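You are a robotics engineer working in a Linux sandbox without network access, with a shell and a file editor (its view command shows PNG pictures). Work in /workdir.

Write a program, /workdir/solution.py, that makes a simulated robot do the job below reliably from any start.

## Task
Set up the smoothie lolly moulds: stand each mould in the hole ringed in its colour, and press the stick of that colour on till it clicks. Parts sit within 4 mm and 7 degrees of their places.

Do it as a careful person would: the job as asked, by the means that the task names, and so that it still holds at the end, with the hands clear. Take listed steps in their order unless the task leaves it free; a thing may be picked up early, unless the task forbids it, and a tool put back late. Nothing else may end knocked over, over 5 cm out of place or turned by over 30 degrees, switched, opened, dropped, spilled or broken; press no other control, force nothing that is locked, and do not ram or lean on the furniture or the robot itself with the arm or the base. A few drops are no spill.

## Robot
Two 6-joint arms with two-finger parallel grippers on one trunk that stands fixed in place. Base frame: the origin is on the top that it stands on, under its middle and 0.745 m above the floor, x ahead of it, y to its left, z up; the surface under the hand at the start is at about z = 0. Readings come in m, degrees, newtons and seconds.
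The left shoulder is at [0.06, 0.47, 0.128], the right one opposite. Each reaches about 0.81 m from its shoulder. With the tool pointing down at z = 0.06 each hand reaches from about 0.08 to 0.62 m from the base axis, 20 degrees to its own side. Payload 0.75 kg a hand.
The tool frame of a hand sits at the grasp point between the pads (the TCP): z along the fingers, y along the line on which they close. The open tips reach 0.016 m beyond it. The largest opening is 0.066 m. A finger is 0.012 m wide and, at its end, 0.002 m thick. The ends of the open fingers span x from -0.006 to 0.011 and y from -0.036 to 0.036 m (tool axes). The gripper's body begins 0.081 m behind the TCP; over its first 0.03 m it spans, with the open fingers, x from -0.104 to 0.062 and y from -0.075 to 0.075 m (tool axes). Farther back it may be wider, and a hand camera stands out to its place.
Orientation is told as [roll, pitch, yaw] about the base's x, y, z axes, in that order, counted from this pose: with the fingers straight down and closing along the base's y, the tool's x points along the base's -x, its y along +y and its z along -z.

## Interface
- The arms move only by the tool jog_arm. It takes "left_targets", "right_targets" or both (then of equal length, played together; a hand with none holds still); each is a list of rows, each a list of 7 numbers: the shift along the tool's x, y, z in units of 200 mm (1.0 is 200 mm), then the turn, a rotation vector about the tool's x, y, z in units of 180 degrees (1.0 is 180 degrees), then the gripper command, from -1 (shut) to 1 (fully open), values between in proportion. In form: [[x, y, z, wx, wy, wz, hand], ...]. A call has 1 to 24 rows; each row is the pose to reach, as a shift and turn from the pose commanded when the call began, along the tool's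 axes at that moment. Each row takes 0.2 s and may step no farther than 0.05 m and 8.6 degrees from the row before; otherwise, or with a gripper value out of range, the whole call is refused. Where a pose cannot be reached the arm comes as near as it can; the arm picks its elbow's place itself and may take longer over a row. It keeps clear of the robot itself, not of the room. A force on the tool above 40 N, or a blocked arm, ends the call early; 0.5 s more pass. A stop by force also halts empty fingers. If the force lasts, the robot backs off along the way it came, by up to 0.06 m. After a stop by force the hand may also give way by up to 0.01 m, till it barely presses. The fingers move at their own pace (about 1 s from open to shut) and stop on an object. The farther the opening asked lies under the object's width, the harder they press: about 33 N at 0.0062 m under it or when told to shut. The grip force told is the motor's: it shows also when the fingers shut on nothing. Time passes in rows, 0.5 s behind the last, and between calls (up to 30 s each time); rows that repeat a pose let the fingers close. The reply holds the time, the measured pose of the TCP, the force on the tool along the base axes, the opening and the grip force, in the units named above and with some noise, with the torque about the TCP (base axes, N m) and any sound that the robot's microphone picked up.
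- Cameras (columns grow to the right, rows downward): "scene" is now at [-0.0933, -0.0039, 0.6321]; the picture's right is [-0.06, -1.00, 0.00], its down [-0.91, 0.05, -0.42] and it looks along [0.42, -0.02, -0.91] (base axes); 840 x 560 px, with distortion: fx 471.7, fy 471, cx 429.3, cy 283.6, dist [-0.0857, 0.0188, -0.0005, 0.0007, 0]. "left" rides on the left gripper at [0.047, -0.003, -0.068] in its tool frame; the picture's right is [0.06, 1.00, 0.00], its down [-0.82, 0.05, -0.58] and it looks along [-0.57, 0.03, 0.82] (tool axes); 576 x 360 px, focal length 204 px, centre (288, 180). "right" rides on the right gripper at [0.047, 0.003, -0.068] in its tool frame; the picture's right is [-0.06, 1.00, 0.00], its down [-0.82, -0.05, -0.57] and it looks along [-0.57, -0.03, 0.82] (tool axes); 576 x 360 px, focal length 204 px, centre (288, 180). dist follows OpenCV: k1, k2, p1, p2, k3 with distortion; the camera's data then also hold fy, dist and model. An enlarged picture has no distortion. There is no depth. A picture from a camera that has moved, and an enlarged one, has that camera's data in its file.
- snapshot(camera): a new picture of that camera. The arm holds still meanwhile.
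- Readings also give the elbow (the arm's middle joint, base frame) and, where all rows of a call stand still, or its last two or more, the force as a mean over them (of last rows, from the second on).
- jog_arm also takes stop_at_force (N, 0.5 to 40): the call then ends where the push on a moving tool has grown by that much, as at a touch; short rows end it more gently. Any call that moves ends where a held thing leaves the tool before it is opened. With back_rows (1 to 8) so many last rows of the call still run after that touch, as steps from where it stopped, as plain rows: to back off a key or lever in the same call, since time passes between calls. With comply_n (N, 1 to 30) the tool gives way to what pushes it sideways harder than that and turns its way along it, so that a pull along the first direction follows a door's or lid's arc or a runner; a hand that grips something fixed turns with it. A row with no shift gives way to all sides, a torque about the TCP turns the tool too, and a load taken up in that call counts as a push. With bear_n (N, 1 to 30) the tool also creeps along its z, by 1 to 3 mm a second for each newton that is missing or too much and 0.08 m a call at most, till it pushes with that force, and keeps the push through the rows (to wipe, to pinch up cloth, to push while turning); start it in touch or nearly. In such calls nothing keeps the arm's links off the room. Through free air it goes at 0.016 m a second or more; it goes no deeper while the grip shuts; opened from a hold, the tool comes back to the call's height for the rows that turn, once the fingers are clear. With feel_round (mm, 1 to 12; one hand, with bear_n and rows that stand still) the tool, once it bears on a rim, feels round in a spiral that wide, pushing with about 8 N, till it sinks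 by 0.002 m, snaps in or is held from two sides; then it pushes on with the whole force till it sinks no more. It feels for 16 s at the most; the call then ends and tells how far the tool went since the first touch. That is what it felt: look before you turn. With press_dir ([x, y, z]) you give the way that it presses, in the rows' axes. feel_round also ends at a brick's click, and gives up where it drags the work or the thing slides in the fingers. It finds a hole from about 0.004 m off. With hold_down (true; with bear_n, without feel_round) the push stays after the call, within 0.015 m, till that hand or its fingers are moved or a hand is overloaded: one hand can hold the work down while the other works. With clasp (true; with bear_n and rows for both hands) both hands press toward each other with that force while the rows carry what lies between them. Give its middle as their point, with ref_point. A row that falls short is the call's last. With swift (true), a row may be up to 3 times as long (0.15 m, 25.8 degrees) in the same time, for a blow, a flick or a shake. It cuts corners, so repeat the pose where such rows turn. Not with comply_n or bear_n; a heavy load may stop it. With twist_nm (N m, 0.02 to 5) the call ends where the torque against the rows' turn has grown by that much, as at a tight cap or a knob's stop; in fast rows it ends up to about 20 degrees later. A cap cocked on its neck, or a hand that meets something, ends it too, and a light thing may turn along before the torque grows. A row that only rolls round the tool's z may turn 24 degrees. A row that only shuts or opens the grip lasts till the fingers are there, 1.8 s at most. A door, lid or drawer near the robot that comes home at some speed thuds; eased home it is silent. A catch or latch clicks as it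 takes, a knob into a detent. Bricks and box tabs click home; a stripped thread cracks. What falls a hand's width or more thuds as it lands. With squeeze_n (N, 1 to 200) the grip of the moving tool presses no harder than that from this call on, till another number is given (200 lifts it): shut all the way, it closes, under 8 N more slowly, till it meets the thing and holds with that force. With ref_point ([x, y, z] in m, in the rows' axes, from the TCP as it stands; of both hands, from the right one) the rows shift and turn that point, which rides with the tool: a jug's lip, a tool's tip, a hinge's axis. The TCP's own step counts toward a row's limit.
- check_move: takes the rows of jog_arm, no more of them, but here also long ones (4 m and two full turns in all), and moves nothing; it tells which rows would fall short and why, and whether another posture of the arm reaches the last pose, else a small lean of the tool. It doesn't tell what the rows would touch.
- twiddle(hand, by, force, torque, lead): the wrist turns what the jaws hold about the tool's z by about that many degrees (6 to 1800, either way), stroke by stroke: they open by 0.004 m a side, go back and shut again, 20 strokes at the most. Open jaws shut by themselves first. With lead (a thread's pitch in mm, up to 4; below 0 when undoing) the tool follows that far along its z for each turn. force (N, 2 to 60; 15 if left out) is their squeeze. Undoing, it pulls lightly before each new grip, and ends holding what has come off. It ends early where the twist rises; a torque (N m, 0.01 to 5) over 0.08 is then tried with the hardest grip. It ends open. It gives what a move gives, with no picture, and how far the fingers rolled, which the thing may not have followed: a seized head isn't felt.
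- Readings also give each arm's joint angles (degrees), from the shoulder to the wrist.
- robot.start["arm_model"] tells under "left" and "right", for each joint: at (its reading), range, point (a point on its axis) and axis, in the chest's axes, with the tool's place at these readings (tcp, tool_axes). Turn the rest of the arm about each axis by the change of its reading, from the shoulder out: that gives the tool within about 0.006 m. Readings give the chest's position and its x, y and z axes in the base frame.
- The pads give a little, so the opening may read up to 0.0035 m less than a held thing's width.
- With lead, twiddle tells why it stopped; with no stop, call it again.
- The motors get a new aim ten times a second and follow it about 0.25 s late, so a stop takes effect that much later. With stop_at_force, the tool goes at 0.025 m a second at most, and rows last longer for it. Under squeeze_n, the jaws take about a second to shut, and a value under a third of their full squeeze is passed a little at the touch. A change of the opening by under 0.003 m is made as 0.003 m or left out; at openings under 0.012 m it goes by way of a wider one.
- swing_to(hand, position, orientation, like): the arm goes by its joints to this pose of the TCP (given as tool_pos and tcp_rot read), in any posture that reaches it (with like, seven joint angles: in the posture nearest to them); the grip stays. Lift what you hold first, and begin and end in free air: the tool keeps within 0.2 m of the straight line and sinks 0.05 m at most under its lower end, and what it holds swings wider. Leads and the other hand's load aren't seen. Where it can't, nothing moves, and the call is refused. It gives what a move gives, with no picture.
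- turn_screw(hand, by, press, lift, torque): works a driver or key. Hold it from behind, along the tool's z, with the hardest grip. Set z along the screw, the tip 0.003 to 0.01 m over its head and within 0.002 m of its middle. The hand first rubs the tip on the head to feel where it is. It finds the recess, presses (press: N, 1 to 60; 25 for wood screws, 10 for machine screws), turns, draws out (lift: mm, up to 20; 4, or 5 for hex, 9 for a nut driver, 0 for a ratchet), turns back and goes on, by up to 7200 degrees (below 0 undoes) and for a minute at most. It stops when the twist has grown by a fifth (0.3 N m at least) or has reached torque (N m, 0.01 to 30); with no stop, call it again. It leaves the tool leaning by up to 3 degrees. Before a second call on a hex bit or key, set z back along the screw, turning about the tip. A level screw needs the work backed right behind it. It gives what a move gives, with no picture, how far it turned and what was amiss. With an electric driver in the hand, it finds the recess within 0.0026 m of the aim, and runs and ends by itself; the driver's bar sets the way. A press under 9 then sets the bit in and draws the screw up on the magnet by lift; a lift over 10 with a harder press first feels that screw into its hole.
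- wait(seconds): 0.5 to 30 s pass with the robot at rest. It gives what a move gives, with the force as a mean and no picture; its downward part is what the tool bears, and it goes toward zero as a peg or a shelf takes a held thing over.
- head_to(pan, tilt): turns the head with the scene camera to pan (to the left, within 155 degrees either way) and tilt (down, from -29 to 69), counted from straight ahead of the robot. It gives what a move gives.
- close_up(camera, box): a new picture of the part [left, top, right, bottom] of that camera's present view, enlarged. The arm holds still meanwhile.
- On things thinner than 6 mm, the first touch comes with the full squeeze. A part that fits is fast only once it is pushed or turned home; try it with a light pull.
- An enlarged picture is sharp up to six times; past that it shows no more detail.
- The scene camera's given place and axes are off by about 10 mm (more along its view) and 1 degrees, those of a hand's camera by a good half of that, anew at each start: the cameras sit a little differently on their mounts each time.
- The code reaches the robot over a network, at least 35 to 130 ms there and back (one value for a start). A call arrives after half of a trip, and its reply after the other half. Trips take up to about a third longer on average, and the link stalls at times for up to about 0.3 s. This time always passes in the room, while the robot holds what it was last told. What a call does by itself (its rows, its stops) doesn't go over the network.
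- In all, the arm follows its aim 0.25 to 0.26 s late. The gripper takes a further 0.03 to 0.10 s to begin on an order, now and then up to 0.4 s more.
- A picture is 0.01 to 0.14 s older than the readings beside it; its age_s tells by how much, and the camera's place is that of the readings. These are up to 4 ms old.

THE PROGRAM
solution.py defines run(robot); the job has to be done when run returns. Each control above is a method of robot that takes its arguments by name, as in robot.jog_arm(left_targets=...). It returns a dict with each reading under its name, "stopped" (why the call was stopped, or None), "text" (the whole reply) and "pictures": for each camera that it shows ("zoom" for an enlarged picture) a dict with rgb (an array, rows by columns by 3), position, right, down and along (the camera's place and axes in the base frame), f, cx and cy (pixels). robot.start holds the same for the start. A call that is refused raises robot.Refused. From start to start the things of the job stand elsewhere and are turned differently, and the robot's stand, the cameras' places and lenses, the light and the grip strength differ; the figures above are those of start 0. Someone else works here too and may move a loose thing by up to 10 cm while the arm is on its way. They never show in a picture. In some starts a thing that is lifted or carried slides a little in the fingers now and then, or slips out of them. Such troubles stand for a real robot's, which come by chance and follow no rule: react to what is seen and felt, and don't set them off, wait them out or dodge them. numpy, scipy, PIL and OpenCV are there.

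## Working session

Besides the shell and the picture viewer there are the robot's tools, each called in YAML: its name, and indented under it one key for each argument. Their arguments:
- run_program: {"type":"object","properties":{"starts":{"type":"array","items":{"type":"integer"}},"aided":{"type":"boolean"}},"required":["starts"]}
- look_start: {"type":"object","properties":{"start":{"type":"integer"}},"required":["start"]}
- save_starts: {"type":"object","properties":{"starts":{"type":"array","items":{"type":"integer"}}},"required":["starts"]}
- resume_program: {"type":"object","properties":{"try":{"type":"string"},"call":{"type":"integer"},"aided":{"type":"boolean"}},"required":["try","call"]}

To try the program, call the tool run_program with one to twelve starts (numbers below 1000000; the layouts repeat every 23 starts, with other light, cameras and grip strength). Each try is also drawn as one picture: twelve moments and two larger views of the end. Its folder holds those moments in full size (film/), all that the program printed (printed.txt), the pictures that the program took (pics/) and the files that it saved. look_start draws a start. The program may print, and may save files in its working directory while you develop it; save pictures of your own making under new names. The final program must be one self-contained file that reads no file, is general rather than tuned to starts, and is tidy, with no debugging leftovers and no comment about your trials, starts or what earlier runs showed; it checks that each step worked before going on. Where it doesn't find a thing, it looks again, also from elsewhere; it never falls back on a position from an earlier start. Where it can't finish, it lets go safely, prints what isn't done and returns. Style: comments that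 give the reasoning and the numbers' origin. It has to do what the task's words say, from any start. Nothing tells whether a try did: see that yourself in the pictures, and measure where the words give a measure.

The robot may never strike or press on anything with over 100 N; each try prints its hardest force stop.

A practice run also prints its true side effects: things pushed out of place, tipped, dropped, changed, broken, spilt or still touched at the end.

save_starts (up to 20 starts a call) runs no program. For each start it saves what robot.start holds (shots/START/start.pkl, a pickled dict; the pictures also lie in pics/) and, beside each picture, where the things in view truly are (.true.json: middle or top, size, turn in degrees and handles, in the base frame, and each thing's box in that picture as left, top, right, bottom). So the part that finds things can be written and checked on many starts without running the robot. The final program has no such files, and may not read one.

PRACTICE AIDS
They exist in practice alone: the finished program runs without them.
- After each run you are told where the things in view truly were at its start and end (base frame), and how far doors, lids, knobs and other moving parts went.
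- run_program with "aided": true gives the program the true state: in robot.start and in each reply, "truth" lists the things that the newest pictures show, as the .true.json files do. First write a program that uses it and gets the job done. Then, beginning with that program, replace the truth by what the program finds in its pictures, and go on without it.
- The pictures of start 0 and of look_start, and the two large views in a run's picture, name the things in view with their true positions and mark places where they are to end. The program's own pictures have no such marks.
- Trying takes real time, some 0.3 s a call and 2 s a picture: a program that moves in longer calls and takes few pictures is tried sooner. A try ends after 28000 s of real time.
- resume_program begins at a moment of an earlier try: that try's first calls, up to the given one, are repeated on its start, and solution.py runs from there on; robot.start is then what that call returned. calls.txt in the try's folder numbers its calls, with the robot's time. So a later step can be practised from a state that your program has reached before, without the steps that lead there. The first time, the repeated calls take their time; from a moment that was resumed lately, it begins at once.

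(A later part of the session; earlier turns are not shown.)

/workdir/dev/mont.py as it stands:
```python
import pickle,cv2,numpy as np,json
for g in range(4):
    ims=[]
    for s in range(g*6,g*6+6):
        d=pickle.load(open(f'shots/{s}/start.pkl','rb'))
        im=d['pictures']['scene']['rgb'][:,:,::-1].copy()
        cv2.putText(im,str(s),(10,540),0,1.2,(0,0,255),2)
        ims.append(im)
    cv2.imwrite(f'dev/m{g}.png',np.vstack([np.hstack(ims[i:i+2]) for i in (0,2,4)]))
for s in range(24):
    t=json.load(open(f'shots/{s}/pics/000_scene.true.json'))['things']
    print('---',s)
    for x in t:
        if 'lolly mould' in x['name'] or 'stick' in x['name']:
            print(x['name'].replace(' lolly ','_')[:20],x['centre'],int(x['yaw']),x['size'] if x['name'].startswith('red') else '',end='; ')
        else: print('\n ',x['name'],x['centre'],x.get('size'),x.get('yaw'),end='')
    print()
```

```bash
cd /workdir && cat /tmp/mont.py | head -30; python3 /tmp/mont.py /tmp/a5025.png runs/036_start5025/pics 068_scene 073_left 075_left 081_left 085_left 091_left 095_left 104_left 109_scene 124_left 126_left 131_left; python3 /tmp/mont.py /tmp/a5030.png runs/036_start5030/pics 240_left 242_left 247_left 250_left 260_scene 302_left 304_left 309_left 314_left 319_left 336_left 338_left; ls runs/036_start5025/film runs/036_start5030/film; cat runs/036_start5025/pics/091_left.json
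```

```text
import sys, cv2, numpy as np
out=sys.argv[1]; d=sys.argv[2]; names=sys.argv[3:]
ims=[]
for n in names:
    im=cv2.imread(f"{d}/{n}.png"); im=cv2.resize(im,(480,300)); cv2.putText(im,n,(5,20),0,0.7,(0,255,255),2); ims.append(im)
while len(ims)%3: ims.append(np.zeros_like(ims[0]))
cv2.imwrite(out,np.vstack([np.hstack(ims[i:i+3]) for i in range(0,len(ims),3)]))
runs/036_start5025/film:
00_0s.png
01_15s.png
02_57s.png
03_82s.png
04_107s.png
05_159s.png
06_192s.png
07_275s.png
08_346s.png
09_431s.png
10_593s.png
11_619s.png

runs/036_start5030/film:
00_0s.png
01_24s.png
02_62s.png
03_92s.png
04_135s.png
05_189s.png
06_240s.png
07_330s.png
08_458s.png
09_566s.png
10_665s.png
11_711s.png
{"position": [0.2838, -0.1262, 0.1876], "right": [0.9419, 0.3264, -0.0794], "down": [0.1265, -0.1258, 0.9839], "along": [0.3112, -0.9368, -0.1599], "f": 204.3, "cx": 288.0, "cy": 180.0, "age_s": 0.02}
```

View /tmp/a5025.png

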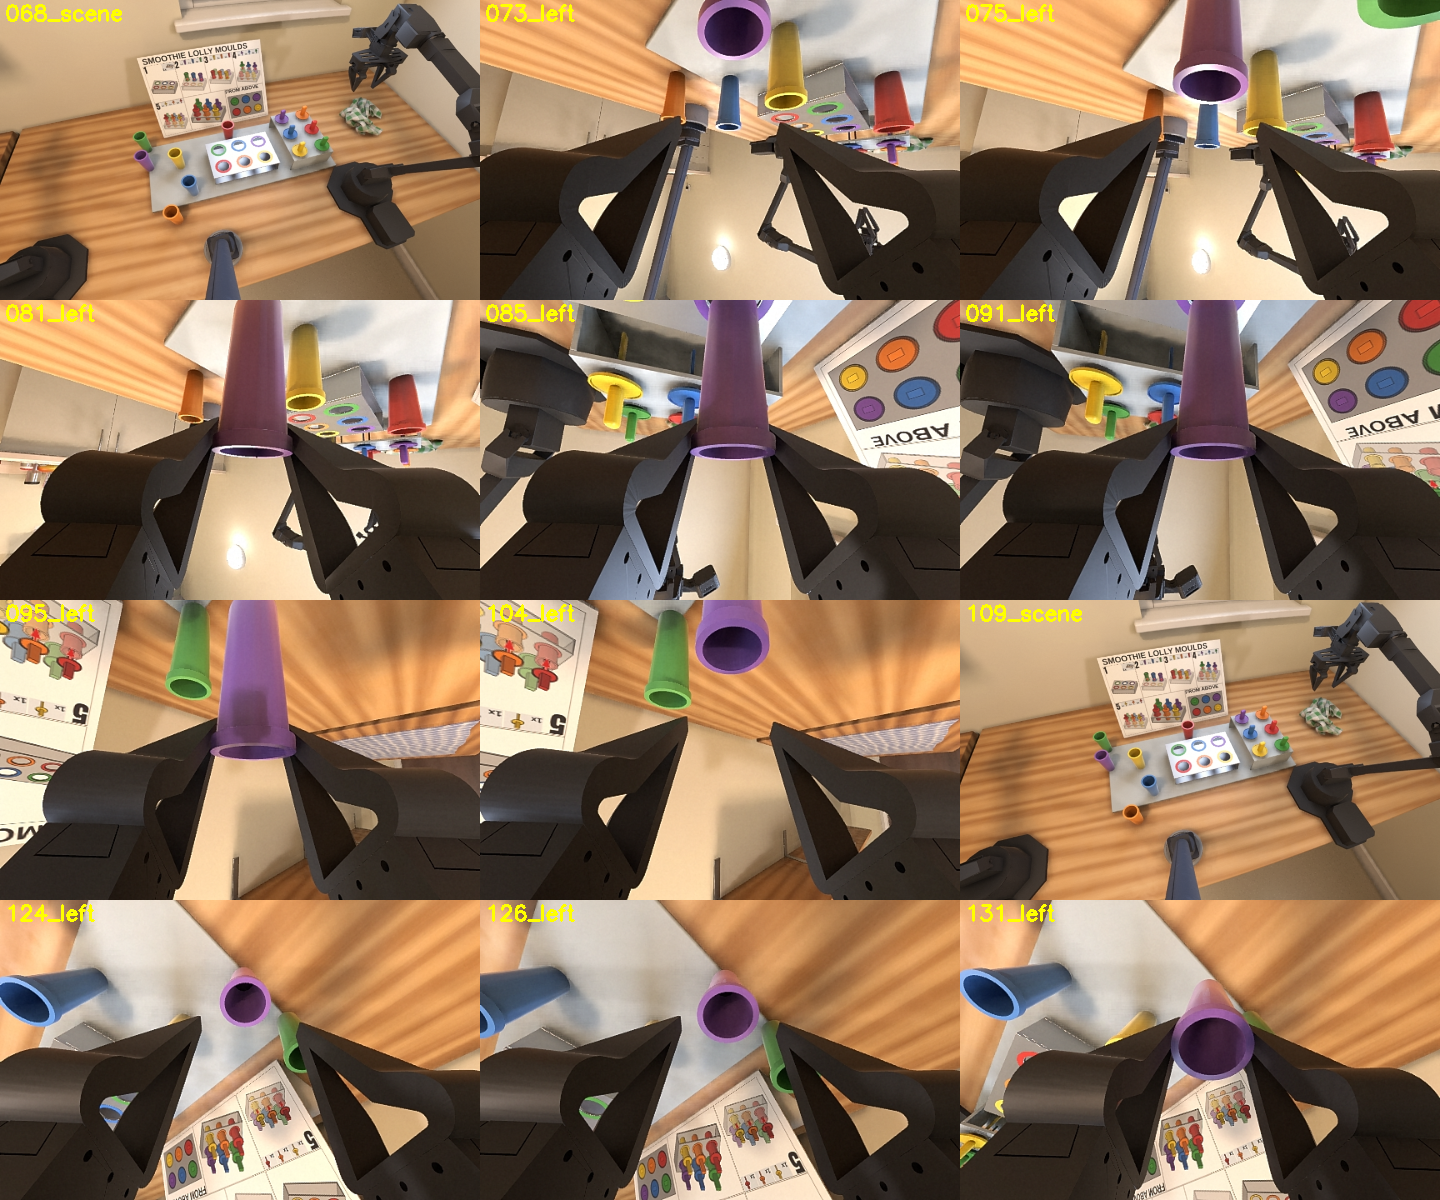

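View /tmp/a5030.png

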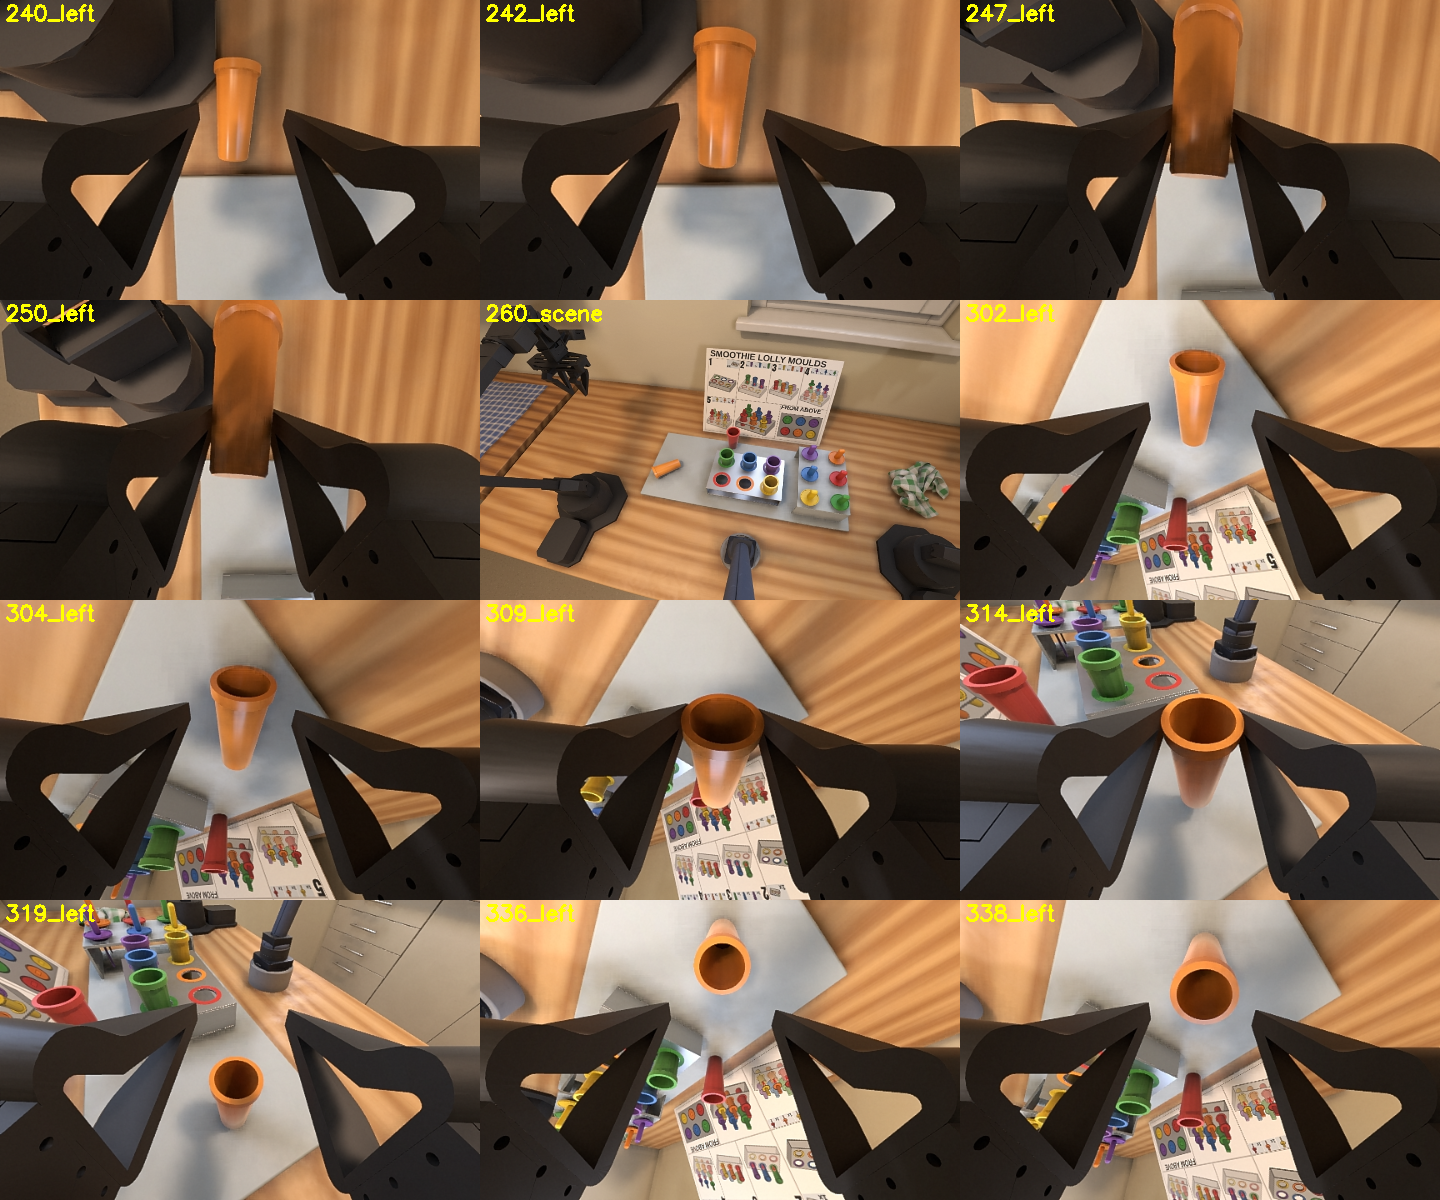

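```bash
cd /workdir && for n in 075 081 085 091 095; do echo $n $(cat runs/036_start5025/pics/${n}_left.json); done; grep -n "def \|^class " solution.py | sed -n 60,200p
```

```text
075 {"position": [0.3888, 0.2278, 0.1474], "right": [0.7276, -0.6841, -0.0511], "down": [-0.0712, -0.1492, 0.9862], "along": [-0.6823, -0.714, -0.1573], "f": 204.3, "cx": 288.0, "cy": 180.0, "age_s": 0.046}
081 {"position": [0.3851, 0.2293, 0.1802], "right": [0.744, -0.6653, -0.062], "down": [-0.0564, -0.1549, 0.9863], "along": [-0.6657, -0.7303, -0.1529], "f": 204.3, "cx": 288.0, "cy": 180.0, "age_s": 0.047}
085 {"position": [0.2863, -0.1248, 0.1737], "right": [0.9414, 0.3194, -0.1087], "down": [0.145, -0.092, 0.9851], "along": [0.3046, -0.9431, -0.1329], "f": 204.3, "cx": 288.0, "cy": 180.0, "age_s": 0.031}
091 {"position": [0.2838, -0.1262, 0.1876], "right": [0.9419, 0.3264, -0.0794], "down": [0.1265, -0.1258, 0.9839], "along": [0.3112, -0.9368, -0.1599], "f": 204.3, "cx": 288.0, "cy": 180.0, "age_s": 0.02}
095 {"position": [0.2715, 0.1169, 0.1808], "right": [-0.7238, 0.6865, -0.0699], "down": [0.1153, 0.22, 0.9686], "along": [0.6803, 0.693, -0.2384], "f": 204.3, "cx": 288.0, "cy": 180.0, "age_s": 0.043}
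386:    def forward(self, joints):
396:    def pose(self, joints):
399:    def solve(self, target):
448:def tintness(rgb, tint):
463:def likeness(value, tint):
469:class View:
472:    def __init__(self, picture):
485:    def project(self, points):
498:    def point_at(self, pixel, height):
506:    def scale(self, pose):
510:    def shows(self, points):
519:    def map(self, tint):
527:    def sample(self, tint, pixels):
533:def hull_of(pixels):
537:def sides_of(polygon):
544:def within(polygon, pixels, margin=0.0):
549:class Edge:
556:    def __init__(self, points, normals, tint, shade=False, glossy=False):
559:    def only(self, keep):
563:def rim_of(view, points, spacing):
577:def silhouette(view, pose, pieces, tint, spacing=3.0, glossy=False):
592:def find_edge(view, edge, pixels, reach):
623:def visible_edges(view, thing, pose, others=()):
639:def slide_onto(view, thing, pose, others, reach):
655:class Fit:
658:    def __init__(self, pose, sought, count, information):
662:    def good(self, quality=0.5, count=30):
666:def fit(views, thing, prior, spread, others=(), start=None, reach=0.006):
713:class Setback(Exception):
717:def aimed(heading, lean=0.0):
722:def small_motion(values):
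727:class Link:
730:    def __init__(self, robot):
734:    def call(self, name, **arguments):
744:    def picture(self, camera, box=None):
750:class Arm:
753:    def __init__(self, link, side):
770:    def set_errors(self, errors):
776:    def told_pose(self):
782:    def joints(self):
789:    def opening(self):
793:    def pose(self):
796:    def pose_at(self, joints):
799:    def solve(self, pose):
807:    def permits(self, path):
818:    def seen_from(self, view, pose):
826:    def look(self, box=None):
833:    def find_mount(self, views):
851:    def slack(self, joints):
860:    def jog(self, poses, base, **options):
867:    def follow(self, path, tolerance=0.035):
893:    def line(self, start, joints, end, step):
906:    def glide(self, pose, step, tolerance=0.035):
912:    def settle(self, pose, point=(0, 0, 0), level=0.0006, height=0.0015, rounds=5):
934:    def grip(self, opening, rows=3, **options):
938:    def has_lost(self):
942:    def bear(self, force, rows=8, over=None, **options):
951:    def ease_off(self):
957:    def calibrate(self, sightings):
965:        def misses(errors):
981:def heading_of(pose, axis=0):
985:def tilt_of(pose):
989:def stand_guesses(view, count=6):
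1010:def patches_of(view, colour, count=14):
1018:def levelling(stand_pose, camera):
1025:class Camera:
1028:    def __init__(self, take):
1031:    def around(self, point, radius=0.09):
1041:class Scene:
1044:    def __init__(self, link, arms):
1057:    def parts(self):
1060:    def solids(self, but=()):
1064:    def screens(self, thing):
1068:    def missing(self):
1071:    def join(self, mould, stick):
1077:    def head_picture(self, box):
1082:    def level_on_stand(self, camera):
1104:    def track_stand(self, camera):
1110:        def move_to(pose):
1114:        def guesses():
1137:    def find_sheets(self, view):
1158:    def dropped_to(view, pose, height):
1163:    def over(self, block, point, margin=0.0):
1168:    def can_rest(self, part, pose, ground, doubt=0.0):
1186:    def free_ground(self, part, size):
1198:    def explain(self, view, part, pixel, seeds=()):
1203:        def attempt(pose, ground):
1235:    def merit(self, view, part, pose):
1245:    def lodged(self, part, pose, doubt):
1251:    def tumbled(self, view, part, pixel):
1269:    def locate(self, camera, part):
1276:        def closer_looks():
1295:    def locate_missing(self, camera):
1305:    def find_rack(self):
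1314:    def confirm(self, camera, part):
1327:    def survey(self):
1356:def raised(pose, height):
1360:def hand_spheres(opening):
1379:class Planner:
1382:    def __init__(self, arm, scene):
1386:    def clearance(self, joints, opening, but=(), load=None):
1401:    def strain(self, joints):
1411:    def near_foot(self, joints):
1416:    def column(self, pose, rise, opening, but):
1437:    def route(self, goal):
1442:        def room_at(joints):
1447:        def detours(joints):
1454:        def leg(a, b):
1459:        def free(a, b):
1464:        def step_free(a, b):
1470:        def wanted(joints):
1485:    def travel(self, pose):
1491:    def best_pose(self, poses, rise, opening, but):
1500:    def twist(self, pose):
1507:    def view_poses(self, count):
1533:class Grasp:
1536:    def __init__(self, planner, part, number, width, family):
1544:    def check(self):
1553:def rim_pinch(stick, roll, side):
1561:def grip_pose(part, along, rot, back=0.0):
1566:def lying_families(part):
1583:def grasp_families(part):
1599:def grasps(planners, part):
1606:class Goal:
1609:    def __init__(self, part, pose, rise, into=None):
1613:    def distance(self, pose):
1617:    def is_free(self, scene):
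1623:    def release(self, planner, width, hold):
1630:    def best_carry(self, options, bound=math.inf):
1645:def seat(scene, part):
1654:def spare_goals(scene, part):
1681:def pinch_point(hold):
1686:class Handler(Planner):
1689:    def __init__(self, arm, scene):
1693:    def park(self):
1703:    def calibrate(self):
1733:    def search(self):
1746:    def spot(self, part, lean=1.0):
1757:    def check_hold(self, view):
1780:    def flat_on_pads(self, part, hold):
1787:    def closed_on(self, part):
```

```bash
cd /workdir && sed -n 935,1030p solution.py
```

```text
        self.aim_opening = opening
        return self.jog([np.eye(4)] * rows, np.eye(4), **options)

    def has_lost(self):
        """Whether the fingers have closed so far that they hold nothing. Of a thin rim only a picture can tell."""
        return self.opening < 0.4 * self.held_width - 0.002

    def bear(self, force, rows=8, over=None, **options):
        """Pushes straight down with that force, steering back over a pose if one is given. The push stays."""
        now = self.pose
        step = np.eye(4) if over is None else inverse(now) @ shifted(over, UP * (now[2, 3] - over[2, 3]))
        shares = np.minimum(np.arange(1, rows + 1) / 4, 1)
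        poses = [frame(turn(turn_vector(step[:3, :3]) * share), step[:3, 3] * share) for share in shares]
        down = self.told_pose()[:3, :3].T @ -UP
        self.jog(poses, np.eye(4), bear_n=force, press_dir=down.tolist(), **options)

    def ease_off(self):
        """Takes a push back to the least there is, which leaves each joint leading by its friction."""
        self.bear(1, 12)
        lower = self.chain.solve(shifted(self.told_pose(), -0.002 * UP))
        self.lag = np.zeros(6) if lower is None else np.clip((lower - self.joints) / 0.1, -1, 1) * self.slack(lower)

    def calibrate(self, sightings):
        """Fits the errors to (joints, true camera pose, information about it, its centre) sightings.

        Priors: joint zeros 3 degrees (the readings are off by 2 to 6), the foot as
        much as the scene camera that fixed the world's frame, the hand very little.
        """
        spread = np.r_[[3.0] * 6, [0.7] * 3, [8.0] * 3, [0.4] * 3, [1.0] * 3]

        def misses(errors):
            self.set_errors(errors)
            parts = [errors / spread]
            for joints, camera, weight, centre in sightings:
                off = self.pose_at(joints) @ self.mount @ inverse(camera)
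                parts.append(weight @ np.r_[turn_vector(off[:3, :3]), apply(off, centre) - centre])
            return np.concatenate(parts)

        result = least_squares(misses, self.errors, loss="soft_l1", f_scale=2.0, x_scale=spread)
        return np.abs(misses(result.x)[18:]).reshape(-1, 6).max(axis=1)


# --------------------------------------------------------------------------
# Where everything is, from the camera on the head.
# --------------------------------------------------------------------------

def heading_of(pose, axis=0):
    return math.degrees(math.atan2(pose[1, axis], pose[0, axis]))


def tilt_of(pose):
    return angle_between(pose[:3, 2], UP)


def stand_guesses(view, count=6):
    """Rough poses of the stand, the best first: where a plan of the table shows rings on the grid of the holes."""
    cell, yaws = 0.003, range(-90, 90, 3)
    xs, ys = np.arange(0.0, 0.6, cell), np.arange(-0.45, 0.45, cell)  # where both arms reach
    plan = np.stack(np.meshgrid(xs, ys, STAND_TOP, indexing="ij"), -1)[:, :, 0]
    pixels, shown = view.project(plan), view.shows(plan)
    radius = np.hypot(*np.mgrid[-11:12, -11:12]) * cell
    band, outside, inside = (radius > 0.019) & (radius < 0.0245), (radius > 0.028) & (radius < 0.033), radius < 0.014
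    kernel = band / band.sum() - outside / outside.sum() - inside / inside.sum()
    rings = np.max([cv2.filter2D(view.sample(colour, pixels) * shown, -1, kernel) for colour in COLOURS], axis=0)
    # Six pale rings are to count for more than three bright ones, and glare may hide one.
    glare = cv2.filter2D(view.sample("glare", pixels) * shown, -1, band / band.sum())
    rings = cv2.dilate(np.maximum(np.sqrt(rings.clip(0)), 0.15 * glare), np.ones((3, 3)))
    grids = [np.rint(HOLES @ yawed(yaw).T / cell).astype(int) for yaw in yaws]
    totals = np.array([sum(np.roll(rings, -step[:2], (0, 1)) for step in grid) for grid in grids])
    for _ in range(count):
        best, row, column = np.unravel_index(totals.argmax(), totals.shape)
        yield frame(yawed(yaws[best]), plan[row, column])
        totals[:, np.linalg.norm(plan - plan[row, column], axis=2) < 0.03] = 0


def patches_of(view, colour, count=14):
    """The middles of the part-sized patches that have more of a colour than their surroundings."""
    strength = view.map(colour)
    blobs = cv2.GaussianBlur(strength, (0, 0), 8) - cv2.GaussianBlur(strength, (0, 0), 20)
    rows, columns = np.nonzero((blobs >= cv2.dilate(blobs, np.ones((21, 21)))) & (blobs > 0.03))
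    return np.c_[columns, rows][np.argsort(-blobs[rows, columns])[:count]]


def levelling(stand_pose, camera):
    """The least move of the camera that makes the stand level at its true height."""
    tip = frame(None, camera) @ frame(swing(stand_pose[:3, 2], UP)) @ frame(None, -camera)
    ray = (tip @ stand_pose)[:3, 3] - camera
    return frame(None, ray * (STAND_TOP - (tip @ stand_pose)[2, 3]) / ray[2]) @ tip


class Camera:
    """A camera that stands still for a while: its whole view, and enlarged pictures of parts of it."""

    def __init__(self, take):
        self.take, self.whole = take, take(None)
```

```bash
cd /workdir && sed -n 1356,1532p solution.py
```

```text
def raised(pose, height):
    return shifted(pose, UP * height)


def hand_spheres(opening):
    """The hand as spheres (x, y, z, radius) in the tool's frame, from the robot's description.

    The radii are the room that is asked for: little at the fingers, more at the body.
    """
    spheres = []
    for back in np.linspace(0, 0.096, 17):
        xs = max(-0.004 - 0.36 * back, -0.03), 0.009 + 0.2 * back
        ys = opening / 2, opening / 2 + 0.002 + 0.42 * back
        spheres += [(x, side * y, 0.0163 - back, 0.002) for x in np.linspace(*xs, 3) for y in ys for side in (-1, 1)]
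    boxes = (((-0.038, -0.078, -0.115), (0.038, 0.078, -0.081), 0.007),  # the fingers' rail
             ((-0.108, -0.035, -0.160), (-0.040, 0.035, -0.085), 0.007),  # the bracket on its back
             ((0.038, -0.014, -0.105), (0.062, 0.014, -0.059), 0.005))  # the camera
    for low, high, radius in boxes:
        axes = [np.linspace(a, b, int((b - a) / 0.019) + 2) for a, b in zip(low, high)]
        spheres += [point + (radius,) for point in itertools.product(*axes) if np.isin(point, low + high).any()]
    return np.array(spheres + [(0, 0, z, 0.045) for z in (-0.14, -0.17, -0.2)])


class Planner:
    """Plans for one arm among the things of the scene."""

    def __init__(self, arm, scene):
        self.arm, self.scene = arm, scene
        self.hands = {}

    def clearance(self, joints, opening, but=(), load=None):
        """The least room round the hand, the forearm and a load (its points in the tool's frame), up to 0.03."""
        opening = round(opening, 3)
        if opening not in self.hands:
            self.hands[opening] = hand_spheres(opening)
        hand = self.hands[opening]
        if load is not None:
            hand = np.vstack([hand, np.c_[load, np.zeros(len(load))]])
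        pose, points, _ = self.arm.chain.forward(joints + self.arm.zeros)
        forearm = apply(self.arm.foot, np.linspace(points[4], points[2], 8))
        centres = np.vstack([apply(self.arm.foot @ pose @ self.arm.tip, hand[:, :3]), forearm])
        radii = np.r_[hand[:, 3], [0.045] * len(forearm)]
        distance = room(centres, self.scene.solids(but) + self.scene.robot_parts, 0.03 + radii)
        return min((np.minimum(distance, centres[:, 2]) - radii).min(), 0.03)

    def strain(self, joints):
        """What a posture costs: a stretched elbow or wrist aims poorly, and a joint near its end has no reserve.

        The last degrees of each range are kept for the corrections that a close look will ask for.
        """
        kept = np.array([2.5, 2, 9, 2, 4, 4])
        reserve = np.minimum(joints - self.arm.limits[:, 0], self.arm.limits[:, 1] - joints) - kept
        return ((np.clip(1 - reserve / [5, 15, 30, 15, 25, 20], 0, 1) ** 2).sum() * 2.5
                + LAST_RESORT * max((-reserve / kept).max(), 0))

    def near_foot(self, joints):
        """Here the robot keeps more room to itself than its shape suggests, so it has to be asked."""
        points = apply(self.arm.chain.pose(joints), [[0, 0, 0], [0, 0, -0.1]]) - self.arm.shoulder
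        return points[0, 2] < 0.1 and np.hypot(points[:, 0], points[:, 1]).min() < 0.225

    def column(self, pose, rise, opening, but):
        """The cost of going straight down to a pose from that far above it; infinite if it cannot be done."""
        postures = [self.arm.solve(raised(pose, height)) for height in np.linspace(rise, 0, 4)]
        if any(joints is None for joints in postures) or np.abs(np.diff(postures, axis=0)).max() > 25:
            return math.inf
        least = 0.03
        for joints in postures[::-1]:
            least = min(least, self.clearance(joints, opening, but))
            if least < -0.0015:
                return math.inf
        if self.near_foot(postures[-1]):
            # A close look may still shift the pose by some millimetres towards the foot.
            inward = unit(self.arm.shoulder * [1, 1, 0] - pose[:3, 3])
            nearer = self.arm.solve(shifted(pose, 0.006 * inward - 0.003 * UP))
            approach = np.linspace(self.arm.joints, postures[0], 19)[1:]
            if nearer is None or not self.arm.permits([*approach, *postures, nearer]):
                return math.inf
        # 8 mm of room is ample for a calibrated arm; 1.5 mm too little uses up most of the spheres' own margin.
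        tightness = 3 * (max(0.008 - least, 0) / 0.008) ** 2 + LAST_RESORT * max(-least / 0.0015, 0)
        return max(map(self.strain, postures)) + tightness

    def route(self, goal):
        """Joint postures from here to the goal that keep 15 mm from everything, by way of higher poses if need be."""
        arm, start = self.arm, self.arm.joints
        load = None if arm.held is None else apply(arm.hold, np.vstack(arm.held.pieces)[::4])

        def room_at(joints):
            if tuple(joints) not in rooms:
                rooms[tuple(joints)] = self.clearance(joints, max(arm.opening, arm.aim_opening), (arm.held,), load)
            return rooms[tuple(joints)]

        def detours(joints):
            pose = arm.pose_at(joints)
            inward = unit((arm.shoulder - pose[:3, 3]) * [1, 1, 0])
            options = [arm.solve(shifted(pose, UP * rise + inward * pull))
                       for rise in (0, 0.03, 0.06, 0.1, 0.15) for pull in (0, 0.06, 0.14) if rise or pull]
            return [joints] + [option for option in options if option is not None and abs(option[5] - joints[5]) < 90]

        def leg(a, b):
            far = np.linalg.norm(arm.pose_at(a)[:3, 3] - arm.pose_at(b)[:3, 3])
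            count = int(max(far / 0.022, np.abs(b - a).max() / 4, np.abs(b - a)[[0, 3, 5]].sum() / 7)) + 1
            return [] if a is b else list(np.linspace(a, b, count + 1)[1:])

        def free(a, b):
            if (id(a), id(b)) not in checked:
                checked[id(a), id(b)] = all(step_free(*step) for step in zip([a] + leg(a, b), leg(a, b)))
            return checked[id(a), id(b)]

        def step_free(a, b):
            """A step is as long as a handle is wide, so near a thing the postures within it count too."""
            if min(room_at(a), room_at(b)) >= 0.028:
                return True
            return all(room_at(joints) >= wanted(joints) for joints in np.linspace(b, a, 4, endpoint=False))

        def wanted(joints):
            """Near its two ends the route may be as tight as they are."""
            place = arm.pose_at(joints)[:3, 3]
            return min([0.015] + [tight - 0.002 + 0.1 * np.linalg.norm(place - end) for end, tight in ends])

        rooms, checked = {}, {}
        ends = [(arm.pose_at(joints)[:3, 3], room_at(joints)) for joints in (start, goal)]
        pairs = itertools.product(detours(start), detours(goal))
        for a, b in sorted(pairs, key=lambda pair: np.linalg.norm(np.diff([start, *pair, goal], axis=0), axis=1).sum()):
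            if free(start, a) and free(b, goal) and free(a, b):
                path = leg(start, a) + leg(a, b) + leg(b, goal)
                if not any(map(self.near_foot, path)) or arm.permits(path):
                    return path
        raise Setback(f"the {arm.side} arm finds no free route")

    def travel(self, pose):
        goal = self.arm.solve(pose)
        if goal is None:
            raise Setback(f"the {self.arm.side} arm cannot reach that far")
        self.arm.follow(self.route(goal))

    def best_pose(self, poses, rise, opening, but):
        """Of (extra cost, pose) pairs, the cheapest to go down to, with its whole cost."""
        best = (math.inf, None)
        for extra, pose in sorted(poses, key=lambda entry: entry[0]):
            if extra >= best[0]:
                break
            best = min(best, (extra + self.column(pose, rise, opening, but), pose), key=lambda entry: entry[0])
        return best

    def twist(self, pose):
        """A small cost for a hand that is turned far from the line of its arm."""
        joints = self.arm.solve(pose)
        if joints is None:
            return math.inf
        return (joints[5] / 120) ** 2 + (joints[3] / 60) ** 2 + min(self.strain(joints), 5) / 2

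    def view_poses(self, count):
        """Poses, as different as can be, from which the hand's camera sees all the rings."""
        arm, stand = self.arm, self.scene.stand
        holes = apply(stand.pose, HOLES)
        steps = np.linspace(-0.18, 0.18, 7)
        options = []
        for heading, lean, x, y, z in itertools.product(range(0, 360, 40), (0, 25), steps, steps, (0.2, 0.26)):
            pose = frame(aimed(heading, lean), stand.pose[:3, 3] * [1, 1, 0] + [x, y, z])
            arm.lens.pose = pose @ arm.mount
            spots = arm.lens.project(holes) / [arm.lens.width, arm.lens.height]
            distance = np.linalg.norm(arm.lens.pose[:3, 3] - stand.pose[:3, 3])
            # The fingers cover the picture's lower part; from over 0.3 m the rings are too thin.
            if (spots > 0.15).all() and (spots < (0.85, 0.62)).all() and distance < 0.31:
                joints = arm.solve(pose)
                if joints is not None and self.strain(joints) < 1 and abs(joints[5]) < 130:
                    options.append(joints)
        chosen, weights = [], np.array([2, 1.5, 1.5, 1.5, 1.5, 0.5])
        while options and len(chosen) < count:
            gaps = [min(np.linalg.norm((joints - other) * weights) for other in chosen) if chosen
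                    else -np.linalg.norm(joints[3:] - arm.joints[3:]) for joints in options]
            joints = options.pop(int(np.argmax(gaps)))
            if self.clearance(joints, FULL_OPENING) > 0.028:
                chosen.append(joints)
        return chosen[:1] + sorted(chosen[1:], key=lambda joints: joints[5])
```

```bash
cd /workdir && sed -n 1686,2116p solution.py
```

```text
class Handler(Planner):
    """The steps of the job for one arm. Each raises a Setback if its check fails."""

    def __init__(self, arm, scene):
        super().__init__(arm, scene)
        self.origin = None  # where the held part was taken

    def park(self):
        """Out of the head's view of the work, and out of the other arm's way."""
        arm = self.arm
        pose = frame(aimed(0), (0.30, math.copysign(0.50, arm.shoulder[1]), 0.27))
        if np.linalg.norm(arm.pose[:3, 3] - pose[:3, 3]) > 0.03:
            if self.scene.stand is None:
                arm.glide(pose, 0.025)
            else:
                self.travel(pose)

    def calibrate(self):
        """Looks at the rings from several postures, to learn how far the arm's readings are off."""
        arm, stand = self.arm, self.scene.stand
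        arm.aim_opening = FULL_OPENING
        arm.set_errors(np.zeros(18))
        views, sightings = [], []
        for joints in self.view_poses(7):
            arm.follow(self.route(joints))
            views.append(arm.look())
            if len(views) == 1:
                arm.find_mount(views)
            view, screens = arm.seen_from(views[-1], arm.pose), self.scene.screens(stand)
            start = slide_onto(view, stand, stand.pose, (), 0.05)[0]
            rough = fit([view], stand, stand.pose, (6, 6, 0.03, 0.03), start=start, reach=0.016)
            view.pose = stand.pose @ inverse(rough.pose) @ view.pose
            if rough.good(0.3):
                stand.read_colours(view, stand.pose)
            found = fit([view], stand, stand.pose, (6, 6, 0.03, 0.03), screens, reach=0.004)
            if found.good(0.6, 50):
                # The joints' play adds about 0.1 degrees and 0.4 mm to what the picture leaves open.
                doubt = np.linalg.inv(found.information) + np.diag([math.radians(0.1) ** 2] * 3 + [0.0004 ** 2] * 3)
                camera = stand.pose @ inverse(found.pose) @ view.pose
                sightings.append((arm.joints, camera, np.linalg.inv(np.linalg.cholesky(doubt)), stand.pose[:3, 3]))
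                arm.calibrate(sightings)
        if not arm.find_mount(views) or len(sightings) < 4:
            raise Setback(f"the {arm.side} hand's camera did not see enough")
        misses = arm.calibrate(sightings)
        if np.median(misses) > 3:
            raise Setback(f"the {arm.side} hand's pictures do not agree")

    def search(self):
        """Looks down from the hand, here and there, for the parts that the head does not see."""
        arm, scene = self.arm, self.scene
        side = math.copysign(1, arm.shoulder[1])
        # An arc round the left arm's foot, mirrored for the right one.
        arc = (0.25, 0.1, -60), (0.1, 0.15, -90), (0.38, 0.25, -20), (0.38, 0.55, 20), (0.15, 0.72, 70)
        for x, y, heading in arc:
            joints = arm.solve(frame(aimed(side * heading, 20), (x, side * y, 0.26)))
            if scene.missing() and joints is not None and self.clearance(joints, FULL_OPENING) > 0.025:
                arm.aim_opening = FULL_OPENING
                arm.follow(self.route(joints))
                scene.locate_missing(Camera(arm.look))

    def spot(self, part, lean=1.0):
        """Finds a resting part in a picture from the hand, near where it is expected."""
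        view, screens = self.arm.look(), self.scene.screens(part)
        starts = part.pose, slide_onto(view, part, part.pose, screens, 0.012)[0]
        found = max((fit([view], part, part.pose, (lean, 12, 0.008, 0.002), screens, start) for start in starts),
                    key=lambda found: found.quality)
        part.doubted = not found.good(0.5, 30) and not found.good(0.85, 15)  # a leaning hand sees just its near end
        if part.doubted:
            raise Setback(f"the {part} is not where it was expected")
        part.pose = found.pose

    def check_hold(self, view):
        """Measures how the part sits in the fingers. They leave it free to slide and to swing between the pads."""
        arm, part, tool = self.arm, self.arm.held, self.arm.pose
        if arm.has_lost():
            raise Setback(f"the {part} slipped out of the fingers")
        shape, screens, pivot = Pinched(part, arm.hold), self.scene.screens(part), pinch_point(arm.hold)
        best = fit([view], shape, tool @ arm.hold, (1.5, 1, 0.003, 0.003), screens, reach=0.005)
        # What was taken lying may swing by a quarter turn, till it hangs straight down.
        for enough, swings in ((0.85, (0, 8, 18, 30)), (0.65, (42, 54, 66, 78, 90))):
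            if best.good(enough):
                break
            moved = []
            for degrees, slide in itertools.product({*swings, *np.negative(swings)}, np.linspace(-0.012, 0.012, 5)):
                swung = tool @ frame(turn([0, math.radians(degrees), 0]), pivot) @ frame(None, -pivot) @ arm.hold
                moved.append(fit([view], shape, raised(swung, slide), (4, 2, 0.005, 0.005), screens, reach=0.005))
            # The known hold is given up only for one that fits clearly better, and not just by hiding more of the part.
            better = [found for found in moved if found.good(best.quality + 0.15, max(1.15 * best.count, 30))]
            best = max(better or [best], key=lambda found: found.quality)
        if not best.good(0.4):  # a stick loses up to half its outline against a mould of the same colour
            raise Setback(f"the {part} does not sit right in the fingers")
        arm.hold = self.flat_on_pads(part, inverse(tool) @ best.pose)
        part.pose = tool @ arm.hold

    def flat_on_pads(self, part, hold):
        """The hold with a handle turned till its faces lie on the pads; the opening tells which two."""
        if part.kind == "mould" or self.arm.held_width <= TRAY_HEIGHT:
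            return hold
        face = hold[:3, int(self.arm.opening > sum(HANDLE_HALF) - 0.0015)]
        return hold @ frame(yawed((angle_about(hold[:3, 2], face, np.array([0.0, 1.0, 0.0])) + 90) % 180 - 90))

    def closed_on(self, part):
        """The hold that the fingers give as they shut: they centre the part between them."""
        hold = self.flat_on_pads(part, inverse(self.arm.pose) @ part.pose)
        return shifted(hold, [0, -pinch_point(hold)[1], 0])

    def rise(self, height):
        """Straight up by that much, or as far as the arm reaches. A move after a push may end low and is repeated."""
        arm, parts = self.arm, self.scene.parts()
        top = raised(arm.pose, height)
        for _ in range(2):
            for short in np.arange(0, top[2, 3] - arm.pose[2, 3] - 0.006, 0.01):
                path = arm.line(arm.pose, arm.joints, raised(top, -short), 0.01)
                if path and min(self.clearance(joints, arm.opening, parts) for joints in path[-3:]) > -0.002:
                    arm.follow(path)
                    break

    def take(self, part, grasp):
        """Looks twice on the way down, grips, and checks the opening and then the hold."""
        arm, hold = self.arm, inverse(grasp.pose) @ part.pose
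        arm.aim_opening = grasp.width + TAKING_GAP
        self.travel(raised(grasp.pose, PICK_RISE))
        self.spot(part)
        arm.glide(raised(part.pose @ inverse(hold), PICK_RISE / 2), 0.01)
        self.spot(part)
        pose = part.pose @ inverse(hold)
        arm.settle(raised(pose, PICK_RISE / 2), level=0.0012, height=0.01)
        arm.glide(pose, 0.01, tolerance=0.008)
        arm.settle(pose, level=0.0012, height=0.0012)
        # A mould's thin collar is spared; anywhere else the full grip is needed to keep a part from swinging.
        arm.grip(SHUT, squeeze_n=20 if grasp.width > 2 * NECK_RADIUS else 200)
        # The pads give, and a mould's collar does too: the opening reads up to 5 mm less than the width.
        arm.held_width = grasp.width
        if not -0.009 < arm.opening - grasp.width < 0.005 or arm.has_lost():
            arm.grip(grasp.width + TAKING_GAP)
            raise Setback(f"the fingers missed the {part}")
        self.origin = Goal(part, part.pose, PICK_RISE)
        arm.held, arm.hold = part, self.closed_on(part)
        # What lay goes higher, so that it clears the standing moulds even if it swings and hangs down.
        self.rise(PICK_RISE + MOULD_LENGTH * (tilt_of(part.pose) > 45))
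        self.check_hold(arm.look())

    def aim(self, goal, planned):
        """The tool's pose, near the planned one, that puts the held part at its goal.

        Both are measured in one picture, so that the errors of arm and camera cancel.
        """
        arm, view, target, place = self.arm, self.arm.look(), goal.into, goal.pose[:3, 3]
        self.check_hold(view)
        if target is not None:
            found = fit([view], target, target.pose, (0.5, 0.5, 0.003, 0.002), self.scene.screens(target), reach=0.005)
            if found.good(0.45, 20):
                place = apply(found.pose @ inverse(target.pose), place)
            elif found.sought >= 40:
                raise Setback(f"the place for the {goal.part} is not as expected")
        would_be = planned @ arm.hold
        return frame(swing(would_be[:3, 2], goal.pose[:3, 2]) @ would_be[:3, :3], place) @ inverse(arm.hold)

    def bring_over(self, goal):
        """Carries the held part to above its goal, and plans anew if it has swung by over 10 degrees on the way."""
        for _ in range(3):
            planned = goal.release(self, self.arm.held_width, self.arm.hold)[1]
            if planned is None:
                break
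            self.travel(raised(planned, goal.rise))
            pose = self.aim(goal, planned)
            if angle_between((planned @ self.arm.hold)[:3, 2], goal.pose[:3, 2]) < 10:
                return pose
        raise Setback(f"the {goal.part} cannot be set down there as it sits in the fingers")

    def put(self, goal):
        """Sets the held part on its goal, lets go, and checks from above that it has stayed there."""
        arm, part, pose = self.arm, goal.part, self.bring_over(goal)
        arm.settle(raised(pose, goal.rise - 0.004), apply(arm.hold, [0, 0, part.bounds[0, 2]]), 0.001, 0.003)
        if isinstance(goal.into, Mould):
            self.press(goal, pose)
            part = arm.held = self.scene.join(goal.into, part)
        else:
            self.lower(goal, pose)
        self.let_go()
        # It may have slid in the fingers since the last look, but it has come to rest on its goal all the same.
        part.pose = frame(swing(part.pose[:3, 2], goal.pose[:3, 2]) @ part.pose[:3, :3], goal.pose[:3, 3])
        self.spot(part, lean=3.0)

    def lower(self, goal, pose):
        """Down to 1 mm over the goal: the last look comes when the part's end is already in its hole."""
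        arm, part = self.arm, goal.part
        if goal.into is not None:
            arm.glide(raised(pose, 0.02), 0.008, tolerance=0.008)
            pose = self.aim(goal, pose)
            if part.pose[2, 3] > goal.pose[2, 3] + 0.03:
                raise Setback(f"the {part} caught on the edge of its hole")
            arm.settle(raised(pose, 0.02), apply(arm.hold, [0, 0, -0.06]), 0.0007, 0.003)
        arm.glide(raised(pose, 0.002), 0.006, tolerance=0.008)
        arm.settle(raised(pose, 0.001), apply(arm.hold, part.middle), 0.001, 0.001, 3)

    def press(self, goal, pose):
        """Brings the plug to the mouth and bears down till it snaps; if it does not, lifts it and aims anew."""
        arm = self.arm
        arm.link.heard.clear()
        for feel in ({}, {}, {"feel_round": 3}):
            arm.glide(raised(pose, 0.035), 0.008, tolerance=0.008)
            pose = self.aim(goal, pose)
            arm.settle(raised(pose, PLUG_DEPTH + 0.004), arm.hold[:3, 3], 0.0005, 0.0015)
            arm.glide(raised(pose, 0.004), 0.002)
            arm.bear(PUSHES[0], **feel)
            # More force is tried only on a plug that is in the mouth: not on its rim, nor far down in an empty hole.
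            # The soft wrist gives way sideways and would tilt the mould, so each push steers back.
            for force in PUSHES[1:]:
                if "snap" not in arm.link.heard and -0.02 < arm.pose[2, 3] - pose[2, 3] < PLUG_DEPTH - 0.002:
                    arm.bear(force, over=pose)
            arm.ease_off()
            if "snap" in arm.link.heard:
                return
        raise Setback(f"the {goal.part} did not click")

    def let_go(self):
        """Opens the fingers and lifts them well over the part before anything moves sideways."""
        arm = self.arm
        arm.held.pose = arm.pose @ arm.hold
        arm.held = None
        arm.grip(arm.held_width + LEAVING_GAP)
        self.rise(0.06)

    def back_off(self):
        """Up, till the fingers and their load are over the tallest thing."""
        arm = self.arm
        if arm.held:
            arm.link.call("wait", seconds=1)  # the time that the fingers take to shut if they are empty
            if arm.has_lost():
                arm.held.pose, arm.held = None, None
        points = np.vstack([[[0, 0, 0.016]]] + ([apply(arm.hold, np.vstack(arm.held.pieces))] if arm.held else []))
        self.rise(STAND_FLOOR + MOULD_LENGTH + HANDLE_TOP + 0.02 - apply(arm.pose, points)[:, 2].min())

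    def set_aside(self):
        """Puts the held part back where it was, or else on the nearest free spot."""
        arm, part = self.arm, self.arm.held
        self.check_hold(arm.look())
        spots = sorted(spare_goals(self.scene, part), key=lambda goal: goal.distance(arm.pose))
        for goal in [self.origin] + spots[:150]:
            if goal.is_free(self.scene) and goal.release(self, arm.held_width, arm.hold)[0] < LAST_RESORT:
                return self.put(goal)
        raise Setback(f"there is no place to put the {part} down")

    def lay_down(self):
        """The last resort: opens the fingers with their load just over a free spot.

        A mould that hangs askew is first let down onto its side: it turns between the pads, about its lowest point.
        """
        arm, part, tool = self.arm, self.arm.held, self.arm.pose
        held, sinks = tool @ arm.hold, [np.zeros(3)]
        lowest = min(apply(held, np.vstack(part.pieces)), key=lambda point: point[2])
        if part.kind == "mould" and tilt_of(held) > 20:
            lying = yawed(heading_of(held, 2)) @ turn([0, math.radians(part.rests[1][0]), 0])
            lever = apply(tool, pinch_point(arm.hold)) - lowest
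            sinks.insert(0, swing(held[:3, 2], lying[:, 2]) @ lever - lever)
        points = sorted(self.scene.free_ground(part, 0.05), key=lambda point: np.linalg.norm(point - tool[:3, 3]))
        for sink, point, yaw in itertools.product(sinks, points, (0, 45, -45, 90, -90)):
            pose = frame(yawed(yaw) @ tool[:3, :3], point + UP * (max(tool[2, 3] - lowest[2] + sink[2], 0.02) + 0.005))
            if self.column(pose, 0.05 - sink[2], arm.held_width + LEAVING_GAP, (part,)) < LAST_RESORT:
                touching = shifted(pose, -yawed(yaw) @ sink)
                self.travel(raised(touching, 0.05))
                arm.glide(touching, 0.008)
                arm.glide(pose, 0.004)
                break
        self.let_go()
        part.pose = None


# --------------------------------------------------------------------------
# The job.
# --------------------------------------------------------------------------

# A fit to a picture that shows nothing ends in one of the latter two.
TROUBLES = (Setback, ValueError, cv2.error)
# The job needs two rounds, and a part one or two carries; the rest is for setbacks, without going on for ever.
MOST_ROUNDS, MOST_CARRIES, MOST_SEARCHES = 20, 8, 3


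class Job:
    """Decides which part comes next and which arm takes it."""

    def __init__(self, robot):
        self.link = Link(robot)
        arms = [Arm(self.link, side) for side in ("left", "right")]
        self.scene = Scene(self.link, arms)
        self.handlers = [Handler(arm, self.scene) for arm in arms]
        self.head = robot.start["head pan, tilt"]
        self.carries = collections.Counter()
        self.searches = 0

    def in_place(self, mould):
        """The task's 4 mm at the mouth, where a lean shows most, and its 7 degrees less one for the fit's doubt."""
        if mould.pose is None:
            return False
        return np.linalg.norm((mould.pose - seat(self.scene, mould).pose)[:3, 3]) < 0.004 and tilt_of(mould.pose) < 6

    def to_do(self):
        """Moulds before sticks and the back row first, as on the leaflet; in a row, the far end first.

        So a hand that has to lean never reaches over what it has already set down.
        """
        scene = self.scene
        for parts in ([mould for mould in scene.moulds.values() if not self.in_place(mould)],
                      [stick for stick in scene.sticks.values() if self.in_place(scene.moulds[stick.colour])]):
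            parts = [part for part in parts if part.pose is not None and self.carries[part] < MOST_CARRIES]
            side = np.sign(sum(part.pose[1, 3] - scene.stand.pose[1, 3] for part in parts))
            parts.sort(key=lambda part: (COLOURS.index(part.colour) // 3, side * seat(scene, part).pose[1, 3]))
            yield from parts

    def plan(self, part):
        """The grasp and the goal: the part's seat, or else a spot from which that is easier with a new grasp."""
        goal, now = seat(self.scene, part), part.pose
        options = sorted((grasp for grasp in grasps(self.handlers, part) if grasp.check() < math.inf),
                         key=lambda grasp: grasp.cost)
        if not options or not goal.is_free(self.scene):
            return None, None
        best = goal.best_carry(options) + (goal,)
        between = frame(None, (now[:3, 3] + goal.pose[:3, 3]) / 2)
        # A second carry has its own risks, counted as 3. The longer the search, the less it asks for.
        for count, spot in enumerate(sorted(spare_goals(self.scene, part), key=lambda spot: spot.distance(between))):
            if best[0] < max(8, options[0].cost + 6) + count / 100:
                break
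            first, grasp = spot.best_carry(options[:12], best[0] - 3)
            if grasp:
                part.pose = spot.pose
                second = goal.best_carry(grasps(self.handlers, part), best[0] - 3 - first)[0]
                part.pose = now
                best = min(best, (first + 3 + second, grasp, spot), key=lambda entry: entry[0])
        return best[1:]

    def carry_next(self):
        """Takes the job one part further; False if there is nothing more that can be done."""
        for part in self.to_do():
            grasp, goal = self.plan(part)
            if grasp:
                break
        else:
            return False
        handler = grasp.planner
        self.make_room_for(handler)
        self.carries[part] += 1
        try:
            handler.take(part, grasp)
            handler.put(goal)
        except Setback:
            part.failures[grasp.name] += 1
            raise
        return True

    def clear_hands(self):
        """Puts down whatever is held, as gently as can be, and takes both hands out of the head's view."""
        for handler in self.handlers:
            for way in (handler.set_aside, handler.lay_down):
                handler.back_off()
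                if handler.arm.held:
                    try:
                        way()
                    except TROUBLES as setback:
                        print(setback)
        for handler in self.handlers:
            handler.park()

    def calibrate(self):
        """Both arms, while the rings are still free. It holds only if the stand has stayed where it was."""
        for handler in self.handlers:
            if not handler.arm.calibrated:
                handler.calibrate()
                handler.park()
                if self.scene.track_stand(Camera(self.scene.head_picture)) > 0.002:
                    raise Setback("the stand has been moved")
                handler.arm.calibrated = True

    def look_round(self, find):
        """Turns the head to each side and ahead till the search succeeds, and then back."""
        pan, tilt = self.head
        for left, up in ((35, 5), (-35, 5), (0, 20), (80, 0), (-80, 0)):
            self.link.call("head_to", pan=pan + left, tilt=tilt - up)
            if find(Camera(self.scene.head_picture)):
                break
        self.link.call("head_to", pan=pan, tilt=tilt)

    def search(self):
        """A part that has not been found may be in any move's way, so it is sought before the work goes on."""
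        self.searches += 1
        self.look_round(self.scene.locate_missing)
        for handler in self.handlers:
            handler.search()
            handler.park()

    def make_room_for(self, handler):
        for other in self.handlers:
            if other is not handler:
                other.park()

    def work(self):
        """Each round begins with free hands and a fresh look, so the last one checks the finished work."""
        for _ in range(MOST_ROUNDS):
            try:
                self.clear_hands()
                if self.scene.stand is None and not self.scene.level_on_stand(Camera(self.scene.head_picture)):
                    self.look_round(self.scene.level_on_stand)
                    if self.scene.stand is None:
                        return
                self.scene.survey()
                self.calibrate()
                if self.scene.missing() and self.searches < MOST_SEARCHES:
                    self.search()
                if not self.carry_next():
                    return
                while self.carry_next():
                    pass
            except TROUBLES as setback:
                print(setback)
        self.clear_hands()

    def not_done(self):
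        moulds = [mould for mould in self.scene.moulds.values() if not self.in_place(mould)]
        return [str(part) for part in moulds + list(self.scene.sticks.values())]


def run(robot):
    """Does the job, and prints what is not done."""
    job = Job(robot)
    try:
        job.work()
    except TROUBLES as setback:
        print(setback)
    left = job.not_done()
    print("Not done: " + ", ".join(left) if left else "All six moulds stand in their holes, their sticks clicked on.")
```

```bash
cd /workdir && cmp solution.py dev/final_v9.py && cat > solution.py <<'EOF'
def run(robot):
    print(robot.start["text"])
    robot.snapshot(camera="left")
    robot.snapshot(camera="scene")
    robot.snapshot(camera="right")
    robot.close_up(camera="scene", box=[330, 170, 570, 330])
    print(robot.wait(seconds=1)["text"])
EOF
```

```text
(no output)
```

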